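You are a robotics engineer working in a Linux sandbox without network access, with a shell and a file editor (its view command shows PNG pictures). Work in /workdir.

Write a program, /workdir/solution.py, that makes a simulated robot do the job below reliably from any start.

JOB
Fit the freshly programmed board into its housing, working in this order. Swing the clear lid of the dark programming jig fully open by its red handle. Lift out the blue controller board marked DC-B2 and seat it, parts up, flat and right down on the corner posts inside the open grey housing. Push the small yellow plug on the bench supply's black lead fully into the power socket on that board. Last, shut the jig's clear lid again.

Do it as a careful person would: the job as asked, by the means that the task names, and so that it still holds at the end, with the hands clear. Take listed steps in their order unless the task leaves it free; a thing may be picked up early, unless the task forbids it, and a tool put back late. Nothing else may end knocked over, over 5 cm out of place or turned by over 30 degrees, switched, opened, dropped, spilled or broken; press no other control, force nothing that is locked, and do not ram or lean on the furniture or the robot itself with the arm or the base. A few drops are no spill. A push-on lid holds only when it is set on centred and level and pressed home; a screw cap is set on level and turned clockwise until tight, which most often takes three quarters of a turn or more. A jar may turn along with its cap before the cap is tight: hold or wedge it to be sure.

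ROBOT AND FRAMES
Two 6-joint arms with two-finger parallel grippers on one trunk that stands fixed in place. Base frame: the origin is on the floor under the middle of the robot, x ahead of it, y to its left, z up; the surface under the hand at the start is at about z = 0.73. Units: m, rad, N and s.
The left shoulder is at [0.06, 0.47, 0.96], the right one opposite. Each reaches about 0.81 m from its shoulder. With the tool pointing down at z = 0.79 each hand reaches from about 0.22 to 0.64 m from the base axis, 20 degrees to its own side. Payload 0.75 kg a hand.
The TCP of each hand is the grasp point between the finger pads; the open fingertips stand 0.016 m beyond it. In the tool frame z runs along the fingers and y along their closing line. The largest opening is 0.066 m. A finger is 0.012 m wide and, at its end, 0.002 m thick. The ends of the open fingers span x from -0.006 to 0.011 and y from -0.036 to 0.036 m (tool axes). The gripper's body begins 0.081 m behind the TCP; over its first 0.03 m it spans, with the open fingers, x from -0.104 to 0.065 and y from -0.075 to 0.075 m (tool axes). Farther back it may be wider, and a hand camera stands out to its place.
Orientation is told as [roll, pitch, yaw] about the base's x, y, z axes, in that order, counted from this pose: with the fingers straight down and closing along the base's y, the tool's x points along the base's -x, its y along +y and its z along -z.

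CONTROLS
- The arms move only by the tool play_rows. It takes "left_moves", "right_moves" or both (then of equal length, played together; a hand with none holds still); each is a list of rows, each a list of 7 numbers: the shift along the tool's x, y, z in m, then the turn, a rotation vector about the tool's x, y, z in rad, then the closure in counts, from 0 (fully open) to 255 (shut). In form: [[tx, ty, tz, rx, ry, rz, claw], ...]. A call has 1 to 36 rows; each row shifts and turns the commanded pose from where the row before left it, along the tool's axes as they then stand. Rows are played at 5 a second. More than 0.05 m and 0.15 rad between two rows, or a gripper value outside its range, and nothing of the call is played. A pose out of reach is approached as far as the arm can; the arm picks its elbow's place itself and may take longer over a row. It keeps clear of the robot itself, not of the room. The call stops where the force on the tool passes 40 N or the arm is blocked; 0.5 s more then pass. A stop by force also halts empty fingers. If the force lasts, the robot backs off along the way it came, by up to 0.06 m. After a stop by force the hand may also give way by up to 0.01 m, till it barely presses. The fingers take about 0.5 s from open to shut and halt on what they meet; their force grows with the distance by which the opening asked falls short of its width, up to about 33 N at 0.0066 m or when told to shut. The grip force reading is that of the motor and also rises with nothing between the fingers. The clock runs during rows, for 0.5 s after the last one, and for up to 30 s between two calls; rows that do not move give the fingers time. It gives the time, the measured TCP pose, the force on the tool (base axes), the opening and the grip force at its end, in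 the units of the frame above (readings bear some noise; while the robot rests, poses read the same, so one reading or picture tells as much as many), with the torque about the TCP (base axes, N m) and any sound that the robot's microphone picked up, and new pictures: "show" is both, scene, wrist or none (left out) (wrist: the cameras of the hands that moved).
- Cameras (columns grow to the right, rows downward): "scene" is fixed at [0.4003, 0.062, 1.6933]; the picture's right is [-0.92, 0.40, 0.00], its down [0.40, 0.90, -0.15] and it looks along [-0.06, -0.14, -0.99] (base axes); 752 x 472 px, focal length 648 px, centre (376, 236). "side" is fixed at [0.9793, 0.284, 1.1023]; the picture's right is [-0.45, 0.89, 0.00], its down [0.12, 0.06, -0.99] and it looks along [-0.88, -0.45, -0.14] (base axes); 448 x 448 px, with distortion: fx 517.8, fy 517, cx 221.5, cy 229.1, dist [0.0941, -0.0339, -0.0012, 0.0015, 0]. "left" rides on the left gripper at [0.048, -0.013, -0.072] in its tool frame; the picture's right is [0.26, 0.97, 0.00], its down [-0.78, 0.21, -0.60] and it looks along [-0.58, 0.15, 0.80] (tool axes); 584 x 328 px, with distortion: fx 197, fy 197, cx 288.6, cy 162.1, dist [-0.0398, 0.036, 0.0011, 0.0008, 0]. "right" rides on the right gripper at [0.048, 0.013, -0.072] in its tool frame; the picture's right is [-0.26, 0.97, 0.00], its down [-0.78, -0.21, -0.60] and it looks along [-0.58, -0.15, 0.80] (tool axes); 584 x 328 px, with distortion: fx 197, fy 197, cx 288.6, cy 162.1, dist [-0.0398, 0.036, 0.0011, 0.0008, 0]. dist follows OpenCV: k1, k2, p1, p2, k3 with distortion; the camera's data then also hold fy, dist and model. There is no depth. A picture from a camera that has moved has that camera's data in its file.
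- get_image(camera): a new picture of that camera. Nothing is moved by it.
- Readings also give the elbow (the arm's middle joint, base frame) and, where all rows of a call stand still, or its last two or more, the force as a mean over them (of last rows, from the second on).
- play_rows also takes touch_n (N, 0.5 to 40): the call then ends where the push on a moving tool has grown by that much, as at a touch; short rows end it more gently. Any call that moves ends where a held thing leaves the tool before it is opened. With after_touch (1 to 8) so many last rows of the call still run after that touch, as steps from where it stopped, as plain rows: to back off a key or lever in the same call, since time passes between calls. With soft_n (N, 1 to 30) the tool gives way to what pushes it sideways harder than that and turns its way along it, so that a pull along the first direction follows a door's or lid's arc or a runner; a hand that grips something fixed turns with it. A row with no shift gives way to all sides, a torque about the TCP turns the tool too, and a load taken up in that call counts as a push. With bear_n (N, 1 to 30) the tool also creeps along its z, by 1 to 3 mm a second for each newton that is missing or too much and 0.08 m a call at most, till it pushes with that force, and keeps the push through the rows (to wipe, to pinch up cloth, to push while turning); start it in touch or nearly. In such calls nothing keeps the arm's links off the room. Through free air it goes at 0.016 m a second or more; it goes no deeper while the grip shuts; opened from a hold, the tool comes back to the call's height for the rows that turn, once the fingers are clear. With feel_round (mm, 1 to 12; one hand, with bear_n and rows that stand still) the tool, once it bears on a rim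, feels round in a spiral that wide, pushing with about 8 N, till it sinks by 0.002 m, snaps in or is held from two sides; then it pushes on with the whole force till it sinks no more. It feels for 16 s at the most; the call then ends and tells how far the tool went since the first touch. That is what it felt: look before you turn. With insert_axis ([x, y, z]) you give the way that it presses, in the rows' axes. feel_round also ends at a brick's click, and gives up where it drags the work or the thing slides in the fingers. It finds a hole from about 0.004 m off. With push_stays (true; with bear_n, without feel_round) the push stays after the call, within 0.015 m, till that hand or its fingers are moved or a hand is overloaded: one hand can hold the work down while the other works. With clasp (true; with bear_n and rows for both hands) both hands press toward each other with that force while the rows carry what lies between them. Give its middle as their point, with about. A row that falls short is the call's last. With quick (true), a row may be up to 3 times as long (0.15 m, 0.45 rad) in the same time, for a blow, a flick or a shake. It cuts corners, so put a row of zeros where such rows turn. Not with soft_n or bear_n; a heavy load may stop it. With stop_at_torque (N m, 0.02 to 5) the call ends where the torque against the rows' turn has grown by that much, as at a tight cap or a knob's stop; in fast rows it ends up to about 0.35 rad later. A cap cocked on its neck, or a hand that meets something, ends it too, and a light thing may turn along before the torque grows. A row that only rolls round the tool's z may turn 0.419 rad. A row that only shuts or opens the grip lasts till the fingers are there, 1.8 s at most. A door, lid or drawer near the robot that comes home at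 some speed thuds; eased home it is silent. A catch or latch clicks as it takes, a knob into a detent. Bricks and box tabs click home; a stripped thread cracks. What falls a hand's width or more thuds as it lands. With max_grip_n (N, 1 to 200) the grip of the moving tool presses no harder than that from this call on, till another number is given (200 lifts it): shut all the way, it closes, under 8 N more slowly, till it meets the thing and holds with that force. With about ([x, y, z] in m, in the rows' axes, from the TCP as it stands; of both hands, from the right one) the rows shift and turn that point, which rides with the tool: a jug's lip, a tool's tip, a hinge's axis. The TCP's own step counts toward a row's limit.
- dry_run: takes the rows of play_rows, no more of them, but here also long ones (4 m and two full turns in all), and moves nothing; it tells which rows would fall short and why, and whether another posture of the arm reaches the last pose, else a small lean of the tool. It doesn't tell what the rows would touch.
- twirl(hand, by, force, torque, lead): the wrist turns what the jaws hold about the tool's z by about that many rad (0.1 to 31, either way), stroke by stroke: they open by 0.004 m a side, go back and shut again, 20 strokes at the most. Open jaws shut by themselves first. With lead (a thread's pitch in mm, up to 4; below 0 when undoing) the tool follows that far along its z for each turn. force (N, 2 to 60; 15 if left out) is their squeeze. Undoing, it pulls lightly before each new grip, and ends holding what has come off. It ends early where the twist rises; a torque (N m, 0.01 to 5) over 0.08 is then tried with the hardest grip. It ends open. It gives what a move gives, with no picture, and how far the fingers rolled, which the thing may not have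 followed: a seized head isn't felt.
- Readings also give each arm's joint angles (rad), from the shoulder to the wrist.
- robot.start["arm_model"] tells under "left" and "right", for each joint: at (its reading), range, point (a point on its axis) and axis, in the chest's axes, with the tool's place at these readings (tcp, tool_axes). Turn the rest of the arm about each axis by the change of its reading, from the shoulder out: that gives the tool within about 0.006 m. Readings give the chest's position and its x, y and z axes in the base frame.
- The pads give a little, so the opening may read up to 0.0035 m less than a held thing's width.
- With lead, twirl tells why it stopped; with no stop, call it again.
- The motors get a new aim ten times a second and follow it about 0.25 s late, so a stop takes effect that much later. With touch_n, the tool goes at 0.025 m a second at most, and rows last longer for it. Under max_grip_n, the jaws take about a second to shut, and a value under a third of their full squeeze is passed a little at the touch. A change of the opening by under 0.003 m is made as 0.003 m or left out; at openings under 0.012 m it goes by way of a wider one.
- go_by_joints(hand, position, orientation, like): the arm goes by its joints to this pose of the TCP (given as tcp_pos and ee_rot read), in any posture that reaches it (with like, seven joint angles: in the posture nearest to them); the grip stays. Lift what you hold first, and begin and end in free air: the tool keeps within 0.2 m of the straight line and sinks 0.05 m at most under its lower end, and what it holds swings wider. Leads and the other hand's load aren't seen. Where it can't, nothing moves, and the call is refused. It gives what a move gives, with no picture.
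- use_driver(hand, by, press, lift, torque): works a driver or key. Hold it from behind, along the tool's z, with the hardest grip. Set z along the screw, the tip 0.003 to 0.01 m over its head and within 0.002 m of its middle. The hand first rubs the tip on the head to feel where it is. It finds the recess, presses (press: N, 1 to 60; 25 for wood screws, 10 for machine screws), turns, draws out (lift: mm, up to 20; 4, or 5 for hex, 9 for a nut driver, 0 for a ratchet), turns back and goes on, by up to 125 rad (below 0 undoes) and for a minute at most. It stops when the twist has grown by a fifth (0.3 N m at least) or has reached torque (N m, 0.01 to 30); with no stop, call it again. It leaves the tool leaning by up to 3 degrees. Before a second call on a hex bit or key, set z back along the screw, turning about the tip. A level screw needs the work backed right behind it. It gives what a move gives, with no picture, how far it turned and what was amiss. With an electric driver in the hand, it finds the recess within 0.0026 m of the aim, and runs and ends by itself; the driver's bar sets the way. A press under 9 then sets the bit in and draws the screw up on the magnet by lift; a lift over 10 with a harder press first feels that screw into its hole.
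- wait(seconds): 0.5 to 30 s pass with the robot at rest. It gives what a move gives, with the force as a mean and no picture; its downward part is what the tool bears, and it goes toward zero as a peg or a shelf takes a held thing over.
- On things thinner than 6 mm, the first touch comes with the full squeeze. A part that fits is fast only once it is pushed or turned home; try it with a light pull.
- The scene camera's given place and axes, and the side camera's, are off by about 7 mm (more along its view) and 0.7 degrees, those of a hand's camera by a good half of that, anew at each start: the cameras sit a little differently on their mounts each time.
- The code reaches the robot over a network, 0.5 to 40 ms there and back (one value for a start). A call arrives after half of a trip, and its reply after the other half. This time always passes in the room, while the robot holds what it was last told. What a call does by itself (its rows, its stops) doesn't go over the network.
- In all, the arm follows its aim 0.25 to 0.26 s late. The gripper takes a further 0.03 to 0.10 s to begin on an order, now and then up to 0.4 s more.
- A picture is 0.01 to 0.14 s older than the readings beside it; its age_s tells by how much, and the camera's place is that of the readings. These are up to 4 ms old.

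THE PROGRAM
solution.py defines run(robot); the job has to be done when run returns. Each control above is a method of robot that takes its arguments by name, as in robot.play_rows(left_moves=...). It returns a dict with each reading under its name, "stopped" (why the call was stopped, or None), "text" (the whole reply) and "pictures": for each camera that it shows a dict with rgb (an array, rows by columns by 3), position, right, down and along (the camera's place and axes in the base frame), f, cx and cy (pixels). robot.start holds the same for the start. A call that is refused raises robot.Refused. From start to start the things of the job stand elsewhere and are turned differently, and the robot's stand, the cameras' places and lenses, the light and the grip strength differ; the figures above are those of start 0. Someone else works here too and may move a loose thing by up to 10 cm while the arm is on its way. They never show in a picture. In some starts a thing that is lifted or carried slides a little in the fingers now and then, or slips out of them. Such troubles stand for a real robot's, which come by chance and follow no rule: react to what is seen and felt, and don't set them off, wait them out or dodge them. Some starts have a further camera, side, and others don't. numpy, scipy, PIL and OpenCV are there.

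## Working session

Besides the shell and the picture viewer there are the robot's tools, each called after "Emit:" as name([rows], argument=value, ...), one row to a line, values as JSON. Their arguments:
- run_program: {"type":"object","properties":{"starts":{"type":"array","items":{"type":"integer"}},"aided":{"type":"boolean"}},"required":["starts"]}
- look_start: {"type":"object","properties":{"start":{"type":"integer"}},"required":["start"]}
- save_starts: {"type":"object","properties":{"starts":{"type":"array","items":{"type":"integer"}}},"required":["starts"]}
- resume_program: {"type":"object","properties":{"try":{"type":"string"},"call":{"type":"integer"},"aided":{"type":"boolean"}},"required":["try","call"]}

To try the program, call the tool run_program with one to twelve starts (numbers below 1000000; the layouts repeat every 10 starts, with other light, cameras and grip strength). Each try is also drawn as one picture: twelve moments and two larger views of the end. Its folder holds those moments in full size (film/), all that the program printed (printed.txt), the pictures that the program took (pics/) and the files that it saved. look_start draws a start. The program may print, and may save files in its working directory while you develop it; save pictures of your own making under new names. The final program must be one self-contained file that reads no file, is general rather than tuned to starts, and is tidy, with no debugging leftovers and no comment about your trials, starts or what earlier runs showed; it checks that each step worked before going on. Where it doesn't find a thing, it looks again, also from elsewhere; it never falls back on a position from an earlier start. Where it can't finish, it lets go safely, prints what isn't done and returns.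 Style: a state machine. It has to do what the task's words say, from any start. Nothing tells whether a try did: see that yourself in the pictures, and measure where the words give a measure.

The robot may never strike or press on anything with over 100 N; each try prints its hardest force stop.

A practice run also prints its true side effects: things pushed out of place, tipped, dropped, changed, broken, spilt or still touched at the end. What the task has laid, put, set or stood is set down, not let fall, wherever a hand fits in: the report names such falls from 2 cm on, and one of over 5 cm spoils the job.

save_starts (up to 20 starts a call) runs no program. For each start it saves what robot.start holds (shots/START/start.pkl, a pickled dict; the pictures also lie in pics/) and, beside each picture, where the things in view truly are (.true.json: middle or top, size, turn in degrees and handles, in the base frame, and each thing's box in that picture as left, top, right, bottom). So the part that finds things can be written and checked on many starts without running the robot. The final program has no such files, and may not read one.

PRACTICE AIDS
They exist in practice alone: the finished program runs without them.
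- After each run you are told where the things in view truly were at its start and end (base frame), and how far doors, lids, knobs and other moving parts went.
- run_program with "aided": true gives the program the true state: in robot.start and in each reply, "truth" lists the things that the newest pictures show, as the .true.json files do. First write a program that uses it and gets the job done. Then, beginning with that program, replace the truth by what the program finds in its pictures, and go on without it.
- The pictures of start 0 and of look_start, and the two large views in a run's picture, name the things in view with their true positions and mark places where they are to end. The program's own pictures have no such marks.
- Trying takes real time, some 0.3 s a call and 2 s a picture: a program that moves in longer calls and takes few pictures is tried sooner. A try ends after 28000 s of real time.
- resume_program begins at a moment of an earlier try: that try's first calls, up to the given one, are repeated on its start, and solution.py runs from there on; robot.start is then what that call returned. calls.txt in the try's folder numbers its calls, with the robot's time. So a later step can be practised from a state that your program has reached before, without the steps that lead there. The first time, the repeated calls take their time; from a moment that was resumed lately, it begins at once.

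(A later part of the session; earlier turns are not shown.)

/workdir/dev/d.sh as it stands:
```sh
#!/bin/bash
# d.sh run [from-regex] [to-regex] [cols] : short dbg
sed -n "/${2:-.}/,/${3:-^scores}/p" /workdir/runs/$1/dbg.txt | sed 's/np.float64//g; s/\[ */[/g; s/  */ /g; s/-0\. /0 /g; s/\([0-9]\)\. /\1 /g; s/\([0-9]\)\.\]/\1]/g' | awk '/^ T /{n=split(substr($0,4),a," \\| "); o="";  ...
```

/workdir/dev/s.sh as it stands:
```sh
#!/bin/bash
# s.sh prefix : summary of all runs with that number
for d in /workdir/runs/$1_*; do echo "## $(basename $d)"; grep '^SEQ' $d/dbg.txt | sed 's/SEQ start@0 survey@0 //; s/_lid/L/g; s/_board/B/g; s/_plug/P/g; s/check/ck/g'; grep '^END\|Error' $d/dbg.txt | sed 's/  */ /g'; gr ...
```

Emit:
run_program(starts=[53,54,59,61,65,66], aided=true)

```text
start 53: the program ran to its end; ended at 345 s after 170 calls; force stops 0; side effects: none; picture: runs/025_start53/film.png
truly, at the start (base frame, m): programming jig lid middle [0.452, 0.001, 0.843], turned to -0.0 degrees (shut 0.0, open 95.0); controller board middle [0.449, 0.004, 0.823], turned -135.0 degrees; controller housing top [0.339, -0.156, 0.741], turned -135.0 degrees; supply lead plug middle [0.44, -0.271, 0.748], turned -122.0 degrees; firmware dial middle [0.36, 0.043, 0.76], turned to 0.0 degrees (shut 0.0, open 90.0); programming jig power button middle [0.332, 0.003, 0.758], slid to -0.0 (shut 0.0, open 0.002); jig test key middle [0.415, 0.086, 0.75], slid to -0.0 (shut 0.0, open 0.002); controller housing middle [0.339, -0.156, 0.746], turned -135.0 degrees; programming jig middle [0.456, -0.004, 0.788], turned -135.0 degrees; jig program key middle [0.442, 0.113, 0.75], slid to -0.0 (shut 0.0, open 0.002); memory chip middle [0.33, -0.349, 0.734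], turned -138.0 degrees; programming jig plug middle [0.523, -0.198, 0.751], turned -135.0 degrees; programming jig cord middle [0.501, -0.129, 0.746]; memory chip middle [0.298, -0.381, 0.734], turned -135.0 degrees; terminal screwdriver middle [0.373, -0.416, 0.738], turned -140.0 degrees; memory chip middle [0.266, -0.413, 0.734], turned -132.0 degrees
truly, at the end (base frame, m): programming jig lid middle [0.451, 0.001, 0.843], turned to -0.0 degrees (shut 0.0, open 95.0); controller board middle [0.34, -0.147, 0.747], turned -135.0 degrees; controller housing top [0.339, -0.147, 0.741], turned -133.0 degrees; supply lead plug middle [0.362, -0.127, 0.772], turned -158.0 degrees; memory chip middle [0.298, -0.381, 0.734], turned -135.0 degrees; memory chip middle [0.33, -0.349, 0.734], turned -138.0 degrees; memory chip middle [0.266, -0.413, 0.734], turned -132.0 degrees; terminal screwdriver middle [0.373, -0.416, 0.738], turned -140.0 degrees; chip write key middle [0.438, -0.489, 0.762], slid to -0.0 (shut 0.0, open 0.002); chip erase key middle [0.412, -0.514, 0.762], slid to -0.0 (shut 0.0, open 0.002); chip socket lever middle [0.475, -0.583, 0.814], turned to 85.0 degrees (shut 0.0, open 85.0); chip socket jaw middle [0.467, -0.552, 0.77], slid to 0.0034 (shut 0.0, open 0.003); lithium cell middle [0.183, -0.499, 0.739], turned -133.0 degrees; lithium cell middle [0.215, -0.531, 0.739], turned -135.0 degrees; lithium cell middle [0.148, -0.464, 0.739], turned -131.0 degrees; charger start key middle [0.322, -0.604, 0.76], slid to -0.0 (shut 0.0, open 0.002)
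truly, parts that move: programming jig lid turns from 0 (shut) to 95 (open) degrees: -0 at the start, -0 to 95 on the way, -0 at the end; firmware dial turns from 0 (shut) to 90 (open) degrees: 0 at the start, 0 to 0 on the way, 0 at the end; programming jig power button slides from 0 (shut) to 2 (open) mm: -0 at the start, -0 to -0 on the way, -0 at the end; jig test key slides from 0 (shut) to 2 (open) mm: -0 at the start, -0 to -0 on the way, -0 at the end; jig program key slides from 0 (shut) to 2 (open) mm: -0 at the start, -0 to -0 on the way, -0 at the end; chip write key slides from 0 (shut) to 2 (open) mm: -0 at the start, -0 to -0 on the way, -0 at the end; chip erase key slides from 0 (shut) to 2 (open) mm: -0 at the start, -0 to -0 on the way, -0 at the end; chip socket lever turns from 0 (shut) to 85 (open) degrees: 85 at the start, 85 to 85 on the way, 85 at the end

start 54: the program ran to its end; ended at 334 s after 165 calls; force stops 1, the hardest at 42 N; side effects: none; picture: runs/025_start54/film.png
truly, at the start (base frame, m): programming jig lid middle [0.487, 0.036, 0.843], turned to -0.0 degrees (shut 0.0, open 95.0); controller board middle [0.484, 0.039, 0.823], turned -135.0 degrees; controller housing top [0.375, -0.12, 0.741], turned -135.0 degrees; supply lead plug middle [0.433, -0.291, 0.748], turned -3.0 degrees; programming jig power button middle [0.367, 0.038, 0.758], slid to -0.0 (shut 0.0, open 0.002); jig spring pins middle [0.484, 0.039, 0.813], slid to 0.0012 (shut 0.0, open 0.001); firmware dial middle [0.396, 0.078, 0.76], turned to 0.0 degrees (shut 0.0, open 90.0); controller housing middle [0.375, -0.12, 0.746], turned -135.0 degrees; jig test key middle [0.45, 0.121, 0.75], slid to -0.0 (shut 0.0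, open 0.002); programming jig middle [0.491, 0.032, 0.788], turned -135.0 degrees; memory chip middle [0.365, -0.314, 0.734], turned -138.0 degrees; jig program key middle [0.477, 0.148, 0.75], slid to -0.0 (shut 0.0, open 0.002); memory chip middle [0.333, -0.346, 0.734], turned -135.0 degrees; memory chip middle [0.301, -0.378, 0.734], turned -132.0 degrees; housing cover middle [0.12, -0.262, 0.734], turned -135.0 degrees; programming jig plug middle [0.558, -0.163, 0.751], turned -135.0 degrees
truly, at the end (base frame, m): programming jig lid middle [0.491, 0.033, 0.843], turned to -0.0 degrees (shut 0.0, open 95.0); controller board middle [0.376, -0.116, 0.747], turned -135.0 degrees; controller housing top [0.375, -0.119, 0.741], turned -135.0 degrees; supply lead plug middle [0.399, -0.097, 0.772], turned -9.0 degrees; memory chip middle [0.301, -0.378, 0.734], turned -132.0 degrees; memory chip middle [0.333, -0.346, 0.734], turned -135.0 degrees; memory chip middle [0.365, -0.314, 0.734], turned -138.0 degrees; lithium cell middle [0.183, -0.428, 0.739], turned -131.0 degrees; lithium cell middle [0.218, -0.464, 0.739], turned -133.0 degrees; terminal screwdriver middle [0.409, -0.381, 0.738], turned -140.0 degrees; lithium cell middle [0.25, -0.496, 0.739], turned -135.0 degrees; chip erase key middle [0.448, -0.479, 0.762], slid to -0.0 (shut 0.0, open 0.002); chip write key middle [0.473, -0.453, 0.762], slid to -0.0 (shut 0.0, open 0.002); charger start key middle [0.358, -0.569, 0.76], slid to -0.0 (shut 0.0, open 0.002); housing cover middle [0.12, -0.262, 0.734], turned -135.0 degrees; chip socket lever middle [0.51, -0.547, 0.814], turned to 85.0 degrees (shut 0.0, open 85.0)
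truly, parts that move: programming jig lid turns from 0 (shut) to 95 (open) degrees: -0 at the start, -0 to 95 on the way, -0 at the end; programming jig power button slides from 0 (shut) to 2 (open) mm: -0 at the start, -0 to -0 on the way, -0 at the end; jig spring pins slides from 0 (shut) to 1 (open) mm: 1.2 at the start, -0 to 1.2 on the way, -0 at the end; firmware dial turns from 0 (shut) to 90 (open) degrees: 0 at the start, 0 to 0 on the way, 0 at the end; jig test key slides from 0 (shut) to 2 (open) mm: -0 at the start, -0 to -0 on the way, -0 at the end; jig program key slides from 0 (shut) to 2 (open) mm: -0 at the start, -0 to -0 on the way, -0 at the end; chip erase key slides from 0 (shut) to 2 (open) mm: -0 at the start, -0 to -0 on the way, -0 at the end; chip write key slides from 0 (shut) to 2 (open) mm: -0 at the start, -0 to -0 on the way, -0 at the end

start 59: the program ran to its end; ended at 333 s after 157 calls; force stops 0; side effects: none; picture: runs/025_start59/film.png
truly, at the start (base frame, m): programming jig lid middle [0.522, 0.072, 0.843], turned to -0.0 degrees (shut 0.0, open 95.0); controller board middle [0.52, 0.074, 0.823], turned -135.0 degrees; controller housing top [0.41, -0.085, 0.741], turned -135.0 degrees; supply lead plug middle [0.412, -0.236, 0.748], turned -61.0 degrees; firmware dial middle [0.431, 0.114, 0.76], turned to 0.0 degrees (shut 0.0, open 90.0); programming jig power button middle [0.403, 0.074, 0.758], slid to -0.0 (shut 0.0, open 0.002); controller housing middle [0.41, -0.085, 0.746], turned -135.0 degrees; jig test key middle [0.485, 0.157, 0.75], slid to -0.0 (shut 0.0, open 0.002); housing cover middle [0.156, -0.226, 0.734], turned -135.0 degrees; jig program key middle [0.512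, 0.184, 0.75], slid to -0.0 (shut 0.0, open 0.002); programming jig middle [0.527, 0.067, 0.788], turned -135.0 degrees; memory chip middle [0.4, -0.279, 0.734], turned -138.0 degrees; memory chip middle [0.368, -0.31, 0.734], turned -135.0 degrees; memory chip middle [0.337, -0.342, 0.734], turned -132.0 degrees
truly, at the end (base frame, m): programming jig lid middle [0.523, 0.072, 0.843], turned to -0.0 degrees (shut 0.0, open 95.0); controller board middle [0.408, -0.084, 0.747], turned -134.0 degrees; controller housing top [0.409, -0.085, 0.741], turned -135.0 degrees; supply lead plug middle [0.431, -0.064, 0.772], turned -37.0 degrees; memory chip middle [0.337, -0.342, 0.734], turned -132.0 degrees; lithium cell middle [0.254, -0.428, 0.739], turned -133.0 degrees; lithium cell middle [0.219, -0.393, 0.739], turned -131.0 degrees; lithium cell middle [0.286, -0.46, 0.739], turned -135.0 degrees; memory chip middle [0.368, -0.31, 0.734], turned -135.0 degrees; memory chip middle [0.4, -0.279, 0.734], turned -138.0 degrees; charger start key middle [0.393, -0.533, 0.76], slid to -0.0 (shut 0.0, open 0.002); chip erase key middle [0.483, -0.443, 0.762], slid to -0.0 (shut 0.0, open 0.002); chip write key middle [0.508, -0.418, 0.762], slid to -0.0 (shut 0.0, open 0.002); charger storage key middle [0.358, -0.568, 0.76], slid to -0.0 (shut 0.0, open 0.002); terminal screwdriver middle [0.444, -0.345, 0.738], turned -140.0 degrees; chip socket lever middle [0.546, -0.512, 0.814], turned to 85.0 degrees (shut 0.0, open 85.0)
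truly, parts that move: programming jig lid turns from 0 (shut) to 95 (open) degrees: -0 at the start, -0 to 95 on the way, -0 at the end; firmware dial turns from 0 (shut) to 90 (open) degrees: 0 at the start, 0 to 0 on the way, 0 at the end; programming jig power button slides from 0 (shut) to 2 (open) mm: -0 at the start, -0 to -0 on the way, -0 at the end; jig test key slides from 0 (shut) to 2 (open) mm: -0 at the start, -0 to -0 on the way, -0 at the end; jig program key slides from 0 (shut) to 2 (open) mm: -0 at the start, -0 to -0 on the way, -0 at the end; chip erase key slides from 0 (shut) to 2 (open) mm: -0 at the start, -0 to -0 on the way, -0 at the end; charger start key slides from 0 (shut) to 2 (open) mm: -0 at the start, -0 to -0 on the way, -0 at the end; chip write key slides from 0 (shut) to 2 (open) mm: -0 at the start, -0 to -0 on the way, -0 at the end

start 61: the program ran to its end; ended at 329 s after 158 calls; force stops 0; side effects: none; picture: runs/025_start61/film.png
truly, at the start (base frame, m): programming jig lid middle [0.522, 0.072, 0.843], turned to -0.0 degrees (shut 0.0, open 95.0); controller board middle [0.52, 0.074, 0.823], turned -135.0 degrees; controller housing top [0.41, -0.085, 0.741], turned -135.0 degrees; supply lead plug middle [0.443, -0.199, 0.748], turned 125.0 degrees; programming jig power button middle [0.403, 0.074, 0.758], slid to -0.0 (shut 0.0, open 0.002); firmware dial middle [0.431, 0.114, 0.76], turned to 0.0 degrees (shut 0.0, open 90.0); controller housing middle [0.41, -0.085, 0.746], turned -135.0 degrees; housing cover middle [0.156, -0.226, 0.734], turned -135.0 degrees; jig test key middle [0.485, 0.157, 0.75], slid to -0.0 (shut 0.0, open 0.002); programming jig middle [0.527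, 0.067, 0.788], turned -135.0 degrees; memory chip middle [0.4, -0.279, 0.734], turned -138.0 degrees; memory chip middle [0.368, -0.31, 0.734], turned -135.0 degrees; memory chip middle [0.337, -0.342, 0.734], turned -132.0 degrees
truly, at the end (base frame, m): programming jig lid middle [0.521, 0.073, 0.843], turned to -0.0 degrees (shut 0.0, open 95.0); controller board middle [0.407, -0.082, 0.747], turned -135.0 degrees; controller housing top [0.409, -0.083, 0.741], turned -135.0 degrees; supply lead plug middle [0.43, -0.062, 0.772], turned 49.0 degrees; memory chip middle [0.337, -0.342, 0.734], turned -132.0 degrees; lithium cell middle [0.254, -0.428, 0.739], turned -133.0 degrees; memory chip middle [0.368, -0.31, 0.734], turned -135.0 degrees; lithium cell middle [0.219, -0.393, 0.739], turned -131.0 degrees; lithium cell middle [0.286, -0.46, 0.739], turned -135.0 degrees; memory chip middle [0.4, -0.279, 0.734], turned -138.0 degrees; chip erase key middle [0.483, -0.443, 0.762], slid to -0.0 (shut 0.0, open 0.002); charger start key middle [0.393, -0.533, 0.76], slid to -0.0 (shut 0.0, open 0.002); terminal screwdriver middle [0.444, -0.345, 0.738], turned -140.0 degrees; chip write key middle [0.508, -0.418, 0.762], slid to -0.0 (shut 0.0, open 0.002); charger storage key middle [0.358, -0.568, 0.76], slid to -0.0 (shut 0.0, open 0.002); chip socket lever middle [0.546, -0.512, 0.814], turned to 85.0 degrees (shut 0.0, open 85.0)
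truly, parts that move: programming jig lid turns from 0 (shut) to 95 (open) degrees: -0 at the start, -0 to 95 on the way, -0 at the end; programming jig power button slides from 0 (shut) to 2 (open) mm: -0 at the start, -0 to -0 on the way, -0 at the end; firmware dial turns from 0 (shut) to 90 (open) degrees: 0 at the start, 0 to 0 on the way, 0 at the end; jig test key slides from 0 (shut) to 2 (open) mm: -0 at the start, -0 to -0 on the way, -0 at the end; charger start key slides from 0 (shut) to 2 (open) mm: -0 at the start, -0 to -0 on the way, -0 at the end; charger storage key slides from 0 (shut) to 2 (open) mm: -0 at the start, -0 to -0 on the way, -0 at the end; chip socket lever turns from 0 (shut) to 85 (open) degrees: 85 at the start, 85 to 85 on the way, 85 at the end; jig program key slides from 0 (shut) to 2 (open) mm: -0 at the start, -0 to -0 on the way, -0 at the end

start 65: the program ran to its end; ended at 441 s after 211 calls; force stops 0; side effects: none; picture: runs/025_start65/film.png
truly, at the start (base frame, m): programming jig lid middle [0.522, 0.072, 0.843], turned to -0.0 degrees (shut 0.0, open 95.0); controller board middle [0.52, 0.074, 0.823], turned -135.0 degrees; controller housing top [0.41, -0.085, 0.741], turned -135.0 degrees; supply lead plug middle [0.624, -0.174, 0.748], turned 128.0 degrees; firmware dial middle [0.431, 0.114, 0.76], turned to 0.0 degrees (shut 0.0, open 90.0); programming jig power button middle [0.403, 0.074, 0.758], slid to -0.0 (shut 0.0, open 0.002); jig test key middle [0.485, 0.157, 0.75], slid to -0.0 (shut 0.0, open 0.002); jig program key middle [0.512, 0.183, 0.75], slid to -0.0 (shut 0.0, open 0.002); programming jig middle [0.527, 0.067, 0.788], turned -135.0 degrees; controller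 housing middle [0.41, -0.085, 0.746], turned -135.0 degrees; housing cover middle [0.156, -0.226, 0.734], turned -135.0 degrees; memory chip middle [0.4, -0.279, 0.734], turned -138.0 degrees
truly, at the end (base frame, m): programming jig lid middle [0.522, 0.074, 0.843], turned to -0.0 degrees (shut 0.0, open 95.0); controller board middle [0.41, -0.08, 0.747], turned -135.0 degrees; controller housing top [0.41, -0.083, 0.741], turned -135.0 degrees; supply lead plug middle [0.432, -0.061, 0.772], turned 70.0 degrees; memory chip middle [0.337, -0.342, 0.734], turned -132.0 degrees; memory chip middle [0.368, -0.31, 0.734], turned -135.0 degrees; lithium cell middle [0.254, -0.428, 0.739], turned -133.0 degrees; lithium cell middle [0.218, -0.393, 0.739], turned -131.0 degrees; lithium cell middle [0.286, -0.46, 0.739], turned -135.0 degrees; memory chip middle [0.4, -0.279, 0.734], turned -138.0 degrees; chip erase key middle [0.483, -0.443, 0.762], slid to -0.0 (shut 0.0, open 0.002); charger start key middle [0.393, -0.533, 0.76], slid to -0.0 (shut 0.0, open 0.002); terminal screwdriver middle [0.444, -0.346, 0.738], turned -140.0 degrees; chip write key middle [0.508, -0.418, 0.762], slid to -0.0 (shut 0.0, open 0.002); charger storage key middle [0.358, -0.569, 0.76], slid to -0.0 (shut 0.0, open 0.002); housing cover middle [0.156, -0.226, 0.734], turned -135.0 degrees
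truly, parts that move: programming jig lid turns from 0 (shut) to 95 (open) degrees: -0 at the start, -0 to 95 on the way, -0 at the end; firmware dial turns from 0 (shut) to 90 (open) degrees: 0 at the start, 0 to 0 on the way, 0 at the end; programming jig power button slides from 0 (shut) to 2 (open) mm: -0 at the start, -0 to -0 on the way, -0 at the end; jig test key slides from 0 (shut) to 2 (open) mm: -0 at the start, -0 to -0 on the way, -0 at the end; jig program key slides from 0 (shut) to 2 (open) mm: -0 at the start, -0 to -0 on the way, -0 at the end; chip erase key slides from 0 (shut) to 2 (open) mm: -0 at the start, -0 to -0 on the way, -0 at the end; charger start key slides from 0 (shut) to 2 (open) mm: -0 at the start, -0 to -0 on the way, -0 at the end; chip write key slides from 0 (shut) to 2 (open) mm: -0 at the start, -0 to -0 on the way, -0 at the end

start 66: the program ran to its end; ended at 415 s after 205 calls; force stops 0; side effects: none; picture: runs/025_start66/film.png
truly, at the start (base frame, m): programming jig lid middle [0.558, 0.036, 0.843], turned to -0.0 degrees (shut 0.0, open 95.0); controller board middle [0.555, 0.039, 0.823], turned -135.0 degrees; controller housing top [0.445, -0.12, 0.741], turned -135.0 degrees; supply lead plug middle [0.558, -0.238, 0.748], turned -11.0 degrees; housing cover middle [0.191, -0.262, 0.734], turned -135.0 degrees; programming jig power button middle [0.438, 0.038, 0.758], slid to -0.0 (shut 0.0, open 0.002); controller housing middle [0.445, -0.12, 0.746], turned -135.0 degrees; firmware dial middle [0.466, 0.078, 0.76], turned to 0.0 degrees (shut 0.0, open 90.0); jig test key middle [0.521, 0.121, 0.75], slid to -0.0 (shut 0.0, open 0.002); memory chip middle [0.436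, -0.314, 0.734], turned -138.0 degrees; memory chip middle [0.404, -0.346, 0.734], turned -135.0 degrees
truly, at the end (base frame, m): programming jig lid middle [0.558, 0.036, 0.843], turned to -0.0 degrees (shut 0.0, open 95.0); controller board middle [0.446, -0.12, 0.747], turned -133.0 degrees; controller housing top [0.446, -0.12, 0.741], turned -135.0 degrees; supply lead plug middle [0.468, -0.099, 0.772], turned -17.0 degrees; lithium cell middle [0.254, -0.428, 0.739], turned -131.0 degrees; memory chip middle [0.372, -0.378, 0.734], turned -132.0 degrees; lithium cell middle [0.289, -0.464, 0.739], turned -133.0 degrees; memory chip middle [0.404, -0.346, 0.734], turned -135.0 degrees; lithium cell middle [0.321, -0.496, 0.739], turned -135.0 degrees; memory chip middle [0.436, -0.314, 0.734], turned -138.0 degrees; housing cover middle [0.191, -0.262, 0.734], turned -135.0 degrees; terminal screwdriver middle [0.48, -0.381, 0.738], turned -140.0 degrees; chip erase key middle [0.518, -0.479, 0.762], slid to -0.0 (shut 0.0, open 0.002); charger start key middle [0.429, -0.569, 0.76], slid to -0.0 (shut 0.0, open 0.002); key fob middle [0.173, -0.538, 0.733], turned -120.0 degrees; chip write key middle [0.544, -0.453, 0.762], slid to -0.0 (shut 0.0, open 0.002)
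truly, parts that move: programming jig lid turns from 0 (shut) to 95 (open) degrees: -0 at the start, -0 to 95 on the way, -0 at the end; programming jig power button slides from 0 (shut) to 2 (open) mm: -0 at the start, -0 to -0 on the way, -0 at the end; firmware dial turns from 0 (shut) to 90 (open) degrees: 0 at the start, 0 to 0 on the way, 0 at the end; jig test key slides from 0 (shut) to 2 (open) mm: -0 at the start, -0 to -0 on the way, -0 at the end; chip erase key slides from 0 (shut) to 2 (open) mm: -0 at the start, -0 to -0 on the way, -0 at the end; charger start key slides from 0 (shut) to 2 (open) mm: -0 at the start, -0 to -0 on the way, -0 at the end; chip write key slides from 0 (shut) to 2 (open) mm: -0 at the start, -0 to -0 on the way, -0 at the end; jig program key slides from 0 (shut) to 2 (open) mm: -0 at the start, -0 to -0 on the way, -0 at the end
```

```bash
cd /workdir; dev/s.sh 025
```

```text
## 025_start53
openL@4 ck_open@39 takeB@45 seatB@59 ckB@84 findP@89 takeP@91 aimP@110 feel_socket@122 aimP@123 feel_socket@131 pushP@131 ckP@138 shutL@143 ck_shut@166 finish@169
END board [-0.7 0.7 1. ] t 0 plug [-0.3 0.6 25. ] t 0 done 4 1069s
134 'snap';163 'click';

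## 025_start54
openL@4 ck_open@42 takeB@48 seatB@61 ckB@86 findP@91 takeP@93 aimP@110 feel_socket@120 aimP@121 feel_socket@129 pushP@129 ckP@135 shutL@140 ck_shut@161 finish@164
END board [-2.8 -1.4 1. ] t 0 plug [-0.3 -0.8 25. ] t 0 done 4 930s
9 (left hand): 42 N ;131 'snap';157 'click';

## 025_start59
openL@4 ck_open@39 takeB@45 seatB@62 ckB@83 findP@88 takeP@90 aimP@108 feel_socket@120 pushP@120 ckP@125 shutL@130 ck_shut@153 finish@156
END board [ 0. -1.4 1. ] t 0 plug [ 0.4 -0.7 25. ] t 0 done 4 886s
121 'snap';150 'click';

## 025_start61
openL@4 ck_open@39 takeB@45 seatB@60 ckB@86 findP@91 takeP@93 aimP@113 feel_socket@121 pushP@121 ckP@126 shutL@131 ck_shut@154 finish@157
END board [ 0.7 -2.1 1. ] t 0 plug [ 0.4 -0.1 25. ] t 0 done 4 949s
122 'snap';151 'click';

## 025_start65
openL@4 ck_open@43 takeB@49 seatB@65 ckB@92 findP@97 takeP@99 aimP@115 feel_socket@129 aimP@130 feel_socket@141 pushP@141 aimP@150 feel_socket@161 aimP@162 feel_socket@173 pushP@173 ckP@179 shutL@184 ck_shut@207 finish@210
END board [-2.1 -2.1 1. ] t 0 plug [-1. -0.1 25. ] t 0 done 4 1312s
175 'snap';204 'click';

## 025_start66
openL@4 ck_open@39 takeB@45 seatB@68 ckB@92 takeB@97 seatB@109 ckB@129 findP@134 takeP@136 aimP@152 feel_socket@165 pushP@165 ckP@172 shutL@177 ck_shut@201 finish@204
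END board [-0. 0. 1.] t 0 plug [ 0.4 0.2 25. ] t 0 done 4 1060s
168 'snap';198 'click';
```

```bash
cd /workdir; dev/d.sh 025_start54 '== open_lid' '^1[6-9] ' | head -30; echo; dev/d.sh 025_start65 '== aim_plug' '== check_plug' | grep -v 'agree\|^[0-9]* r at .*w1[0-9.]* $' | head -70
```

```text
== open_lid 4 lid 0
 choice ['right', 1, 43] 0.15 0.7s
 choice [-110, 74] 1.20 0.2s
5 l at [433.3 86.3 926.4] miss [4 1.2 3.6] 1.1 w65.9 
 T | brd 484,39,823 y-135 t0 | hou 375,-120,746 y-135 t0 | jig 491,32,788 y-135 t0 | lid -0.0 | plg 433,-291,748 y-3 t0
 agree l [486.4 37.6 730 ] y44.5 t0.0 twist [1.8 1 0.1] shift [5 1.2 -5.1]
7 l grip (0,) w0.0 26.1
8 l at [430 159.8 858.5] miss [1.4 4 0.6] 1.2 w0.0 
 ! 9 play_rows stopped in row 7 (left hand): the force on the tool passed its limit at 42 N (the readings are from after the stop)
9 l at [448.1 118.2 832.5] miss [7.2 -6.9 -7.9] 0.9 w0.0 
10 l at [454 114.1 823.1] miss [1.3 -2.8 1.5] 1.0 w0.0 
11 l at [454.7 110.7 825.9] miss [0.6 0.6 -1.3] 0.4 w0.0 
12 l at [454.5 110.8 809.1] miss [0.8 0.5 -0.5] 0.5 F[0 0 -1] read [-5.3 2.3 8.7] w0.0 s0.373
13 l at [453.9 110.4 808.8] miss [0.6 0.4 0.3] 0.8 F[0 0 -8] read [1.6 -0.8 18 ] w0.0 s0.373
14 r at [399.1 32.1 948.2] miss [2.1 0.2 11.8] 1.9 w65.9 
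15 r grip (0.034,) w34.0 0.0
 T | brd 490,35,823 y-136 t0 | jig 496,28,788 y-136 t0
 agree r [447.2 77.5 872.5] y44.5 t0.0 twist [0.8 1.2 -1.3] shift [-3.6 3.4 4.6]
17 r at [418.6 49.6 908.8] miss [-0.1 -0.3 7.4] 0.4 w34.0 

== aim_plug 115 lid 95
 choice [0] 0.00 0.0s
 T | brd 410,-83,747 y-135 t0 | hou 410,-85,746 y-135 t0 | jig 527,70,788 y-136 t0 | lid 95.0 | plg 431,-63,808 y73 t12
 plugerr [0.9 -1 0 ] foot [-1.7 0.5 36.5] tilt 3/12 held [0.4 -0.1 0.4]
 T | plg 433,-62,788 y72 t9
 plugerr [0.1 -0.3 0 ] foot [0.9 0.2 16.5] tilt 0/9 held [0.5 -0.1 0.4]
 T | plg 432,-63,780 y72 t9
 plugerr [-0.1 0 0 ] foot [-0.6 0.8 8.5] tilt 1/9 held [0.2 -0.1 0.6]
129 r at [428.2 -75.5 780.4] miss [-1.6 -1.5 -6.2] 0.6 F[0 0 -0.5] read [-2.1 -2.1 10.1] w12.2 s0.477
== feel_socket 129 lid 95
== aim_plug 130 lid 95
 choice [0] 0.02 0.0s
 T | plg 432,-65,805 y72 t9
 plugerr [1.1 -0.8 0.4] foot [-1.4 -2.1 33.9] tilt 0/9 held [0.1 0 0.1]
 T | plg 432,-61,786 y72 t9
 plugerr [0.2 -0.6 0.4] foot [0.8 1.4 14.9] tilt 0/9 held [0.1 -0.1 0 ]
 T | plg 432,-64,778 y72 t9
 plugerr [-0.2 0.9 0.5] foot [-0.7 0.8 7 ] tilt 1/9 held [-0.1 0 0.1]
141 r at [427.5 -77.4 779.5] miss [-0.8 0.4 -5.5] 0.4 F[0 0 -0.5] read [-7.1 -10.5 11.8] w12.2 s0.475
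== feel_socket 141 lid 95
== push_plug 141 lid 95
142 r at [427.6 -77.4 779.4] miss [-0.1 0 -0.9] 0.4 F[0.3 0.3 -4 ] read [-2.7 -5.8 13.3] w12.2 s0.475
143 r at [427.7 -77.6 779.3] miss [-0.2 0.2 -0.8] 1.4 F[0.4 0.4 -6 ] read [0.9 -0.5 17 ] w12.2 s0.475
144 r at [427.4 -77.6 779.3] miss [0.1 0.2 -0.8] 2.0 F[0.4 0.7 -8 ] read [-2.7 -10.6 19.9] w12.2 s0.475
145 r at [427.4 -77.8 779.3] miss [0.1 0.4 -0.8] 3.0 F[0.6 0.9 -10 ] read [3.6 3.3 24.2] w12.2 s0.475
146 r at [427.4 -77.8 779.2] miss [0.1 0.4 -0.7] 3.4 F[0.8 1.3 -12 ] read [5.8 4.7 25.6] w12.2 s0.476
147 r at [426.3 -77.7 778.5] miss [1.2 0.3 0 ] 4.2 F[1 1.6 -14 ] read [4.7 0.8 29.2] w12.2 s0.475
148 r at [424.7 -77.2 776.3] miss [2.8 -0.2 2.2] 4.4 F[1.7 1.9 -16 ] read [0.6 -7.2 31.2] w12.2 s0.476
== aim_plug 150 lid 95
 choice [10] 0.00 0.0s
 T | hou 410,-84,746 y-135 t0 | plg 433,-65,809 y81 t3
 plugerr [4.6 -1.6 -2.1] foot [2.6 -6.1 35.7] tilt 3/3 held [4.2 -0.2 0.8]
 T | plg 428,-62,787 y81 t1
 plugerr [3.4 -0.9 -1.2] foot [-0.6 1.7 14.2] tilt 2/1 held [3.9 -0.3 0.9]
 T | plg 427,-62,781 y81 t1
 plugerr [3.8 -0.8 -1.2] foot [-0.5 1.9 8.3] tilt 0/1 held [3.8 -0.2 0.8]
161 r at [424.5 -77.5 776.3] miss [-0.3 -0.1 -3.7] 0.2 F[0 0 -0.5] read [-6.8 -7.6 10.9] w12.2 s0.459
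== feel_socket 161 lid 95
== aim_plug 162 lid 95
 choice [0] 0.01 0.0s
 T | brd 410,-82,747 y-135 t0 | plg 434,-63,806 y70 t1
 plugerr [0 -1.8 1 ] foot [-0.6 -2.9 35.5] tilt 1/1 held [0.8 0 0 ]
 T | plg 432,-61,785 y71 t1
 plugerr [-0.8 -0.7 0.8] foot [-0.1 0.8 14.3] tilt 3/1 held [0.2 -0.2 -0.5]
 T | plg 434,-61,779 y70 t2
 plugerr [-1 -0.4 0.8] foot [0.6 0.4 8.3] tilt 1/2 held [0.2 -0.1 -0.4]
173 r at [429.1 -76.6 777.6] miss [-1.3 -0.5 -7.1] 0.5 F[0 0 -0.5] read [-7.1 -10 13.3] w12.2 s0.483
== feel_socket 173 lid 95
== push_plug 173 lid 95
174 r at [429.1 -76.5 777.3] miss [0 -0.1 -0.7] 0.4 F[0.3 0.3 -4 ] read [0.1 -2.5 11.8] w12.2 s0.484
 ! 175 play_rows None [('heard', 'snap')]
175 r at [428.5 -77 776.5] miss [0.6 0.4 0.1] 1.0 F[0.4 0.4 -6 ] read [2 1.8 15.2] w12.2 s0.484
178 r grip (0.026,) w26.0 0.1
179 r at [396.8 -76.1 840.5] miss [-1.2 -0.6 -0.7] 0.3 w26.0 
== check_plug 179 lid 95
```

```bash
cd /workdir; dev/d.sh 025_start66 '== seat_board' '== take_board' | head -60; for r in runs/025_*; do echo $r; grep 'plugerr\|F\[ 0.   0.  -0.5\|F\[-0.  -0.  -0.5\|== feel\|== push\|sits' $r/dbg.txt | sed 's/  */ /g' | cut -c1-110; done
```

```text
== seat_board 68 lid 95
 T | brd 554,39,850 y-135 t0 | hou 445,-120,746 y-135 t0 | jig 563,32,788 y-134 t0 | lid 95.0 | plg 558,-238,748 y-11 t0
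70 l at [557.2 55.1 861.7] miss [-0.5 0.2 -2.1] 0.2 w13.0 
71 l at [400.1 -98.3 859.6] miss [-1.6 0.1 -0.8] 0.6 w13.0 
72 l at [399.3 -98.4 833.2] miss [-0.8 0.2 -1.8] 0.3 w13.0 
 T | brd 393,-118,823 y-135 t3
 agree l [433.7 -122.3 730 ] y45.3 t0.0 twist [-4.6 3.6 5.5] shift [-12.7 -3.4 3.8]
74 l at [430.5 -98.1 806.5] miss [-0.4 0.3 0 ] 0.1 w13.0 
 T | brd 425,-118,793 y-135 t1
 agree l [433.7 -122.3 730 ] y45.3 t0.0 twist [-4.6 3.4 5.7] shift [-12.9 -2.6 4.8]
76 l at [451.5 -98.4 788.8] miss [0.4 0.7 0.7] 0.4 w13.0 
 T | brd 446,-119,774 y-136 t1
 agree l [433.7 -122.3 730 ] y45.3 t0.0 twist [-4.4 3.1 5.8] shift [-13 -2.1 5.7]
78 l at [453.1 -96.9 772.3] miss [-0.9 -1 0 ] 0.3 w13.0 
79 l at [451.4 -97.6 770.5] miss [0.8 -0.3 1.8] 0.1 w13.0 
80 l at [450.9 -98.2 772.1] miss [1.3 0.3 0.2] 0.5 w13.0 
81 l at [451.7 -98.6 771.6] miss [0.5 0.7 0.7] 0.1 w13.0 
 T | brd 447,-120,757 y-136 t1
 agree l [433.7 -122.3 730 ] y45.3 t0.0 twist [-4.6 3.4 5.8] shift [-13 -1.4 5.5]
83 l at [452.6 -97.7 768.8] miss [-0.5 0.1 0.5] 0.1 w13.0 
 T | brd 448,-120,754 y-136 t1
 agree l [433.7 -122.3 730 ] y45.3 t0.0 twist [-5.1 3.6 5.4] shift [-12.2 -1.6 5.1]
85 l at [451.6 -97 767.7] miss [1 -0.6 1.4] 0.2 w13.0 
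86 l at [452.9 -98.3 770.3] miss [-0.3 0.7 -1.2] 0.3 w13.0 
87 l at [452.7 -96.5 767.9] miss [-0.1 -1.1 1.2] 0.2 w13.0 
88 l at [452 -96.9 767.6] miss [0.6 -0.7 1.5] 0.3 w13.0 
89 l at [453.4 -98.6 767.3] miss [-0.8 1 -8.2] 0.7 F[0 0 -0.5] read [-13.4 19 10.7] w13.0 s0.575
91 l grip (0.025,) w25.0 0.2
92 l at [429 -72.1 829.4] miss [-0.5 -0.7 -1.6] 0.3 w25.0 
== check_board 92 lid 95
93 l at [411.1 -93.4 844.7] miss [-0.3 -4.8 -10.5] 1.9 w25.0 
 T | brd 448,-120,750 y-137 t3
 agree l [433.7 -122.3 730 ] y45.3 t0.0 twist [-4.8 3.3 4.8] shift [-16.2 -2.6 2.9]
96 l at [399.7 -106 870.4] miss [3.1 -3.9 -36.3] 3.3 w65.6 
 agree l [433.7 -122.3 730 ] y45.3 t0.0 twist [-4.5 3.9 4.3] shift [-14.7 -4.4 -2.6]
 sits [2.5 -2.1 3 ] zmax 5.3 xymax 4.0 2
== take_board 97 lid 95
== seat_board 109 lid 95
 T | brd 449,-121,777 y-137 t3
111 r at [460.7 -104.5 809.1] miss [0.2 0.3 2.7] 0.3 w13.0 
112 r at [402.6 -103.4 813.9] miss [-0.7 1.6 -2 ] 0.2 w13.0 
113 r at [401.6 -102.1 833.3] miss [0.3 0.3 -1.4] 0.1 w13.0 
 T | brd 389,-118,801 y-135 t3
 agree r [433.7 -122.3 730 ] y45.3 t0.0 twist [3.7 -0.6 0.6] shift [-19.1 7.2 -2.6]
115 r at [445.4 -90.1 804.9] miss [-0.9 -0.1 2.2] 0.1 w13.0 
 T | brd 436,-110,789 y-135 t0
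 agree r [433.7 -122.3 730 ] y45.3 t0.0 twist [4.3 -1.1 0.9] shift [-18.8 6 -2.6]
117 r at [453.9 -101 789.8] miss [0.8 0.5 0.6] 0.4 w13.0 
 T | brd 445,-120,774 y-135 t1
 agree r [433.7 -122.3 730 ] y45.3 t0.0 twist [4.6 -1.7 1.1] shift [-19.1 5.8 -2.2]
119 r at [455.4 -100.2 774.2] miss [0 -1.1 -1.1] 0.4 w13.0 
120 r at [454.6 -101.9 770.3] miss [0.8 0.6 2.8] 0.3 w13.0 
121 r at [455.6 -102 773.9] miss [-0.2 0.7 -0.8] 0.3 w13.0 
122 r at [456 -101.2 774.1] miss [-0.6 -0.1 -1 ] 0.2 w13.0 
 T | brd 447,-119,758 y-135 t1
 agree r [433.7 -122.3 730 ] y45.3 t0.0 twist [4.4 -1.3 1.1] shift [-18.8 6.4 -2.3]
124 r at [455.2 -101.5 770.2] miss [0 -0.1 -0.1] 0.2 w13.0 
 T | brd 446,-120,755 y-135 t0
 agree r [433.7 -122.3 730 ] y45.3 t0.0 twist [4.3 -1.4 1.1] shift [-18.8 6.4 -1.9]
126 r at [455.1 -101.4 764.3] miss [0.1 -0.1 -4.2] 0.2 F[0 0 -0.5] read [-8.9 -10.6 8.1] w13.0 s0.566
runs/025_start53
81 l at [ 352.7 -119.6 764. ] miss [ 0.5 -1. -2.8] 0.2 F[-0. -0. -0.5] read [-6.1 15. 5.3] w12.9 s0.565
 sits [ 1.6 -1.2 -0. ] zmax 0.1 xymax 1.6 2
 plugerr [ 0.7 -1.6 -1.7] foot [-1.1 0.2 31.8] tilt 2/4 held [ 0.2 -0.1 0. ]
 plugerr [ 0.6 -1.9 -1.2] foot [ 0.3 0. 14.3] tilt 0/3 held [ 0.2 -0.1 0. ]
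 plugerr [ 1.1 -0.8 -1.5] foot [ 0.3 -0.5 8.1] tilt 1/3 held [ 0.5 -0.2 0. ]
122 r at [ 359.2 -122.8 779.9] miss [-1.1 -1.8 -4.5] 0.8 F[-0. -0. -0.5] read [ 2.1 3.2 11.7] w12.2 s0.451
== feel_socket 122 lid 95
 plugerr [-1.7 -1.4 -0.1] foot [-3.7 -0.8 33.5] tilt 1/2 held [-0.8 0.1 -0. ]
 plugerr [ 0.3 -0.5 -0.2] foot [ 1.7 -1.7 15.4] tilt 3/3 held [ 0.1 -0.1 -0. ]
 plugerr [-0.3 -1.1 -0.5] foot [-0.2 0.6 8. ] tilt 1/3 held [ 0. -0.3 -0. ]
131 r at [ 360. -123.3 779.7] miss [-1. -1.6 -6.1] 0.5 F[-0. -0. -0.5] read [-3.7 -2.9 11.3] w12.2 s0.454
== feel_socket 131 lid 95
== push_plug 131 lid 95
 sits [ 0.7 -0.7 0.8] zmax 1.4 xymax 2.2 2
runs/025_start54
83 l at [391.3 -96.8 762.8] miss [ 0.1 0.2 -2.5] 0.2 F[-0. -0. -0.5] read [-5.5 11.2 6. ] w13.0 s0.547
 sits [-0.3 0.2 0.1] zmax 0.7 xymax 0.3 2
 plugerr [-2.3 -1.3 2.2] foot [-0.4 0.3 34.6] tilt 1/1 held [-1.3 -0.1 -0.1]
 plugerr [-1.9 -0.8 2.1] foot [ 0.7 1.5 14.6] tilt 1/2 held [-1.4 -0.1 -0.1]
 plugerr [-2.1 -0.2 1.7] foot [ 0.1 -0.3 7.2] tilt 1/2 held [-1.4 -0.1 -0. ]
120 r at [398.5 -98.5 783.2] miss [-0.9 -1.6 -7.7] 0.6 F[-0. -0. -0.5] read [ 0.1 0.7 11. ] w12.4 s0.483
== feel_socket 120 lid 95
 plugerr [ 0.1 -1. 0.6] foot [-3.3 -0.3 36.1] tilt 1/2 held [0.4 0.2 0. ]
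 plugerr [ 0.3 -0.6 -0.1] foot [ 0.3 0. 14.4] tilt 1/1 held [0.6 0.1 0.1]
 plugerr [ 1. -0.1 0.2] foot [-0.8 -0.6 7.7] tilt 1/2 held [ 0.3 -0.1 0.1]
129 r at [396.5 -98.4 783.1] miss [-0.4 -1.4 -6.1] 0.5 F[-0. -0. -0.5] read [-1.1 -0.5 11.6] w12.4 s0.479
== feel_socket 129 lid 95
== push_plug 129 lid 95
 sits [2.8 1.2 0.9] zmax 1.5 xymax 2.8 2
runs/025_start59
80 l at [420.6 -60.8 763.2] miss [ 1. 0.8 -2.4] 0.2 F[-0. -0. -0.5] read [-5. 7.2 4.9] w12.9 s0.561
 sits [-0.2 -1.3 0.1] zmax 0.9 xymax 1.8 2
 plugerr [ 3. -1.6 -0.2] foot [-1.5 2.3 33.3] tilt 1/1 held [-0.9 -0.4 -0.1]
 plugerr [ 2.4 -1. -0.5] foot [-0.1 0.8 13. ] tilt 0/1 held [-1.1 -0.1 -0.1]
 plugerr [ 2.4 -0.9 -0. ] foot [0.7 0.2 8.5] tilt 0/1 held [-1. -0.1 -0.1]
120 r at [425.8 -63.2 780.8] miss [-0.5 -0.1 -5.9] 0.3 F[-0. -0. -0.5] read [ -7. -10.3 10.3] w12.5 s0.522
== feel_socket 120 lid 95
== push_plug 120 lid 95
 sits [0.3 1.2 0.8] zmax 1.0 xymax 1.6 2
runs/025_start61
83 l at [425.3 -51. 764.6] miss [-0.2 -0. -3.4] 0.1 F[-0. -0. -0.5] read [-8.4 13.4 7.1] w12.9 s0.556
 sits [-0.4 -0.4 -0. ] zmax 0.4 xymax 0.8 2
 plugerr [ 1.1 -0.7 -1. ] foot [-0.8 0.6 31.6] tilt 4/4 held [-1.6 -0.2 -0.3]
 plugerr [ 0.5 -0.8 -0.1] foot [-0.8 0.7 14.4] tilt 2/2 held [-2.4 -0.2 -0.3]
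 plugerr [ 1.1 -0.2 -0.6] foot [ 1.4 -0.2 7.9] tilt 1/2 held [-1.9 -0.1 -0.3]
121 r at [431.7 -51.3 781.5] miss [-0.5 -1.8 -5.8] 0.5 F[-0. -0. -0.5] read [-1.2 -1. 9.2] w12.1 s0.505
== feel_socket 121 lid 95
== push_plug 121 lid 95
 sits [0.8 1.6 1.1] zmax 1.4 xymax 1.7 2
runs/025_start65
89 l at [425. -73.3 764.1] miss [-0.4 0.5 -2.7] 0.3 F[-0. -0. -0.5] read [-5.9 6.5 7.7] w12.9 s0.536
 sits [ 1.3 0.3 -0.1] zmax 0.4 xymax 1.5 2
 plugerr [ 0.9 -1. 0. ] foot [-1.7 0.5 36.5] tilt 3/12 held [ 0.4 -0.1 0.4]
 plugerr [ 0.1 -0.3 -0. ] foot [ 0.9 0.2 16.5] tilt 0/9 held [ 0.5 -0.1 0.4]
 plugerr [-0.1 0. 0. ] foot [-0.6 0.8 8.5] tilt 1/9 held [ 0.2 -0.1 0.6]
129 r at [428.2 -75.5 780.4] miss [-1.6 -1.5 -6.2] 0.6 F[-0. -0. -0.5] read [-2.1 -2.1 10.1] w12.2 s0.477
== feel_socket 129 lid 95
 plugerr [ 1.1 -0.8 0.4] foot [-1.4 -2.1 33.9] tilt 0/9 held [0.1 0. 0.1]
 plugerr [ 0.2 -0.6 0.4] foot [ 0.8 1.4 14.9] tilt 0/9 held [ 0.1 -0.1 -0. ]
 plugerr [-0.2 0.9 0.5] foot [-0.7 0.8 7. ] tilt 1/9 held [-0.1 0. 0.1]
141 r at [427.5 -77.4 779.5] miss [-0.8 0.4 -5.5] 0.4 F[-0. -0. -0.5] read [ -7.1 -10.5 11.8] w12.2 s0.475
== feel_socket 141 lid 95
== push_plug 141 lid 95
 plugerr [ 4.6 -1.6 -2.1] foot [ 2.6 -6.1 35.7] tilt 3/3 held [ 4.2 -0.2 0.8]
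 plugerr [ 3.4 -0.9 -1.2] foot [-0.6 1.7 14.2] tilt 2/1 held [ 3.9 -0.3 0.9]
 plugerr [ 3.8 -0.8 -1.2] foot [-0.5 1.9 8.3] tilt 0/1 held [ 3.8 -0.2 0.8]
161 r at [424.5 -77.5 776.3] miss [-0.3 -0.1 -3.7] 0.2 F[-0. -0. -0.5] read [-6.8 -7.6 10.9] w12.2 s0.459
== feel_socket 161 lid 95
 plugerr [ 0. -1.8 1. ] foot [-0.6 -2.9 35.5] tilt 1/1 held [ 0.8 -0. -0. ]
 plugerr [-0.8 -0.7 0.8] foot [-0.1 0.8 14.3] tilt 3/1 held [ 0.2 -0.2 -0.5]
 plugerr [-1. -0.4 0.8] foot [0.6 0.4 8.3] tilt 1/2 held [ 0.2 -0.1 -0.4]
173 r at [429.1 -76.6 777.6] miss [-1.3 -0.5 -7.1] 0.5 F[-0. -0. -0.5] read [ -7.1 -10. 13.3] w12.2 s0.483
== feel_socket 173 lid 95
== push_plug 173 lid 95
 sits [2.8 1.8 0.8] zmax 1.3 xymax 2.9 2
runs/025_start66
89 l at [453.4 -98.6 767.3] miss [-0.8 1. -8.2] 0.7 F[-0. -0. -0.5] read [-13.4 19. 10.7] w13.0 s0.575
 sits [ 2.5 -2.1 3. ] zmax 5.3 xymax 4.0 2
126 r at [ 455.1 -101.4 764.3] miss [ 0.1 -0.1 -4.2] 0.2 F[-0. -0. -0.5] read [ -8.9 -10.6 8.1] w13.0 s0.566
 sits [ 0.1 -0.5 0.2] zmax 0.5 xymax 0.6 2
 plugerr [ 0.4 -1.4 -0.9] foot [ 0.3 -2. 32.6] tilt 1/1 held [ 0.8 -0.3 0.1]
 plugerr [ 1.2 -0.4 -0.8] foot [-0.6 1.8 15.7] tilt 1/1 held [ 0.8 -0.3 0.2]
 plugerr [ 0.6 -0.2 -0.6] foot [-0.3 0.5 7.9] tilt 1/2 held [ 0.6 -0.2 0.1]
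165 r at [ 457.7 -101. 781.1] miss [-0.1 -1. -5.3] 0.2 F[-0. -0. -0.5] read [-7.8 -7. 9.1] w12.5 s0.526
== feel_socket 165 lid 95
== push_plug 165 lid 95
 sits [1.3 0. 0.6] zmax 0.8 xymax 2.3 2
```

```bash
cd /workdir; cat > dev/jumps.py <<'E'
import pickle,glob,sys,numpy as np
for f in sorted(sum((glob.glob(f'runs/{p}*/log.pkl') for p in sys.argv[1:]),[])):
    d=pickle.load(open(f,'rb')); last={}; out=[]
    for n,k,kw,r in [(0,0,0,d['start'])]+d['log']:
        T=[t for t in r.get('truth') or [] if 'centre' in t]; names=[t['name'] for t in T]
        for t in T:
            nm=t['name']; c=np.array(t['centre'])
            if nm in('memory chip','lithium cell') or 'lid' in nm or 'cord' in nm or names.count(nm)>1: continue
            if nm in last and np.linalg.norm((c-last[nm])[:2])>.012 and abs(c[2]-last[nm][2])<.003 and (nm not in('controller board','supply lead plug') or c[2]<.752 or abs(c[2]-.823)<.002): out.append(f'{n}:{nm} {((c-last[nm])*1e3).round()}')
            last[nm]=c
        if r.get('stopped') and 'force' not in r['stopped']: out.append(f"{n}:{r['stopped'][:60]}")
    print(f.split('/')[1],out)
E
python3 dev/jumps.py 019 02 | cut -c1-260
```

```text
019_start0 ['66:stopped in row 9 (left hand): the held thing left the tool; ', '133:supply lead [-29.  37.   2.]']
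020_start1 ['108:supply lead [-7. 44.  1.]']
020_start2 ['162:supply lead [-63.  47.   2.]']
020_start3 []
020_start4 ['76:stopped in row 9 (left hand): the held thing left the tool; ', '143:supply lead [-27.  62.   0.]']
020_start5 []
020_start6 ['36:jig test key [29. -1.  0.]', '36:firmware dial [24.  7.  0.]', '36:jig program key [33. -5.  0.]', '36:programming jig [17. -6.  1.]', '36:programming jig power button [19. 12.  0.]', '37:firmware dial [13.  4.  0.]', '37:jig test key [15. -1. 
020_start7 []
020_start8 ['100:supply lead [-19.  49.   1.]']
020_start9 ['105:supply lead [ 3. 46. -1.]']
021_start33 ['63:stopped in row 10 (left hand): the held thing left the tool;']
021_start35 []
021_start36 ['131:supply lead [-49.  52.   2.]']
021_start41 ['111:supply lead [-9. 44.  0.]']
022_start36 []
022_start42 []
022_start43 []
022_start46 []
023_start50 ['107:supply lead [-26.  38.   2.]']
023_start52 ['106:supply lead [-63.  48.   2.]']
023_start53 []
023_start54 ['109:supply lead [-28.  61.  -1.]']
023_start56 ['115:supply lead [-53.  58.   1.]']
023_start57 []
023_start58 ['109:supply lead [-18.  49.   2.]']
023_start59 ['114:supply lead [-1. 46. -1.]']
024_start0 []
025_start53 []
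025_start54 ['111:supply lead [-28.  62.  -1.]']
025_start59 ['109:supply lead [-2. 48. -2.]']
025_start61 ['114:supply lead [-9. 42.  1.]']
025_start65 []
025_start66 ['153:supply lead [-53.  60.   2.]']
```

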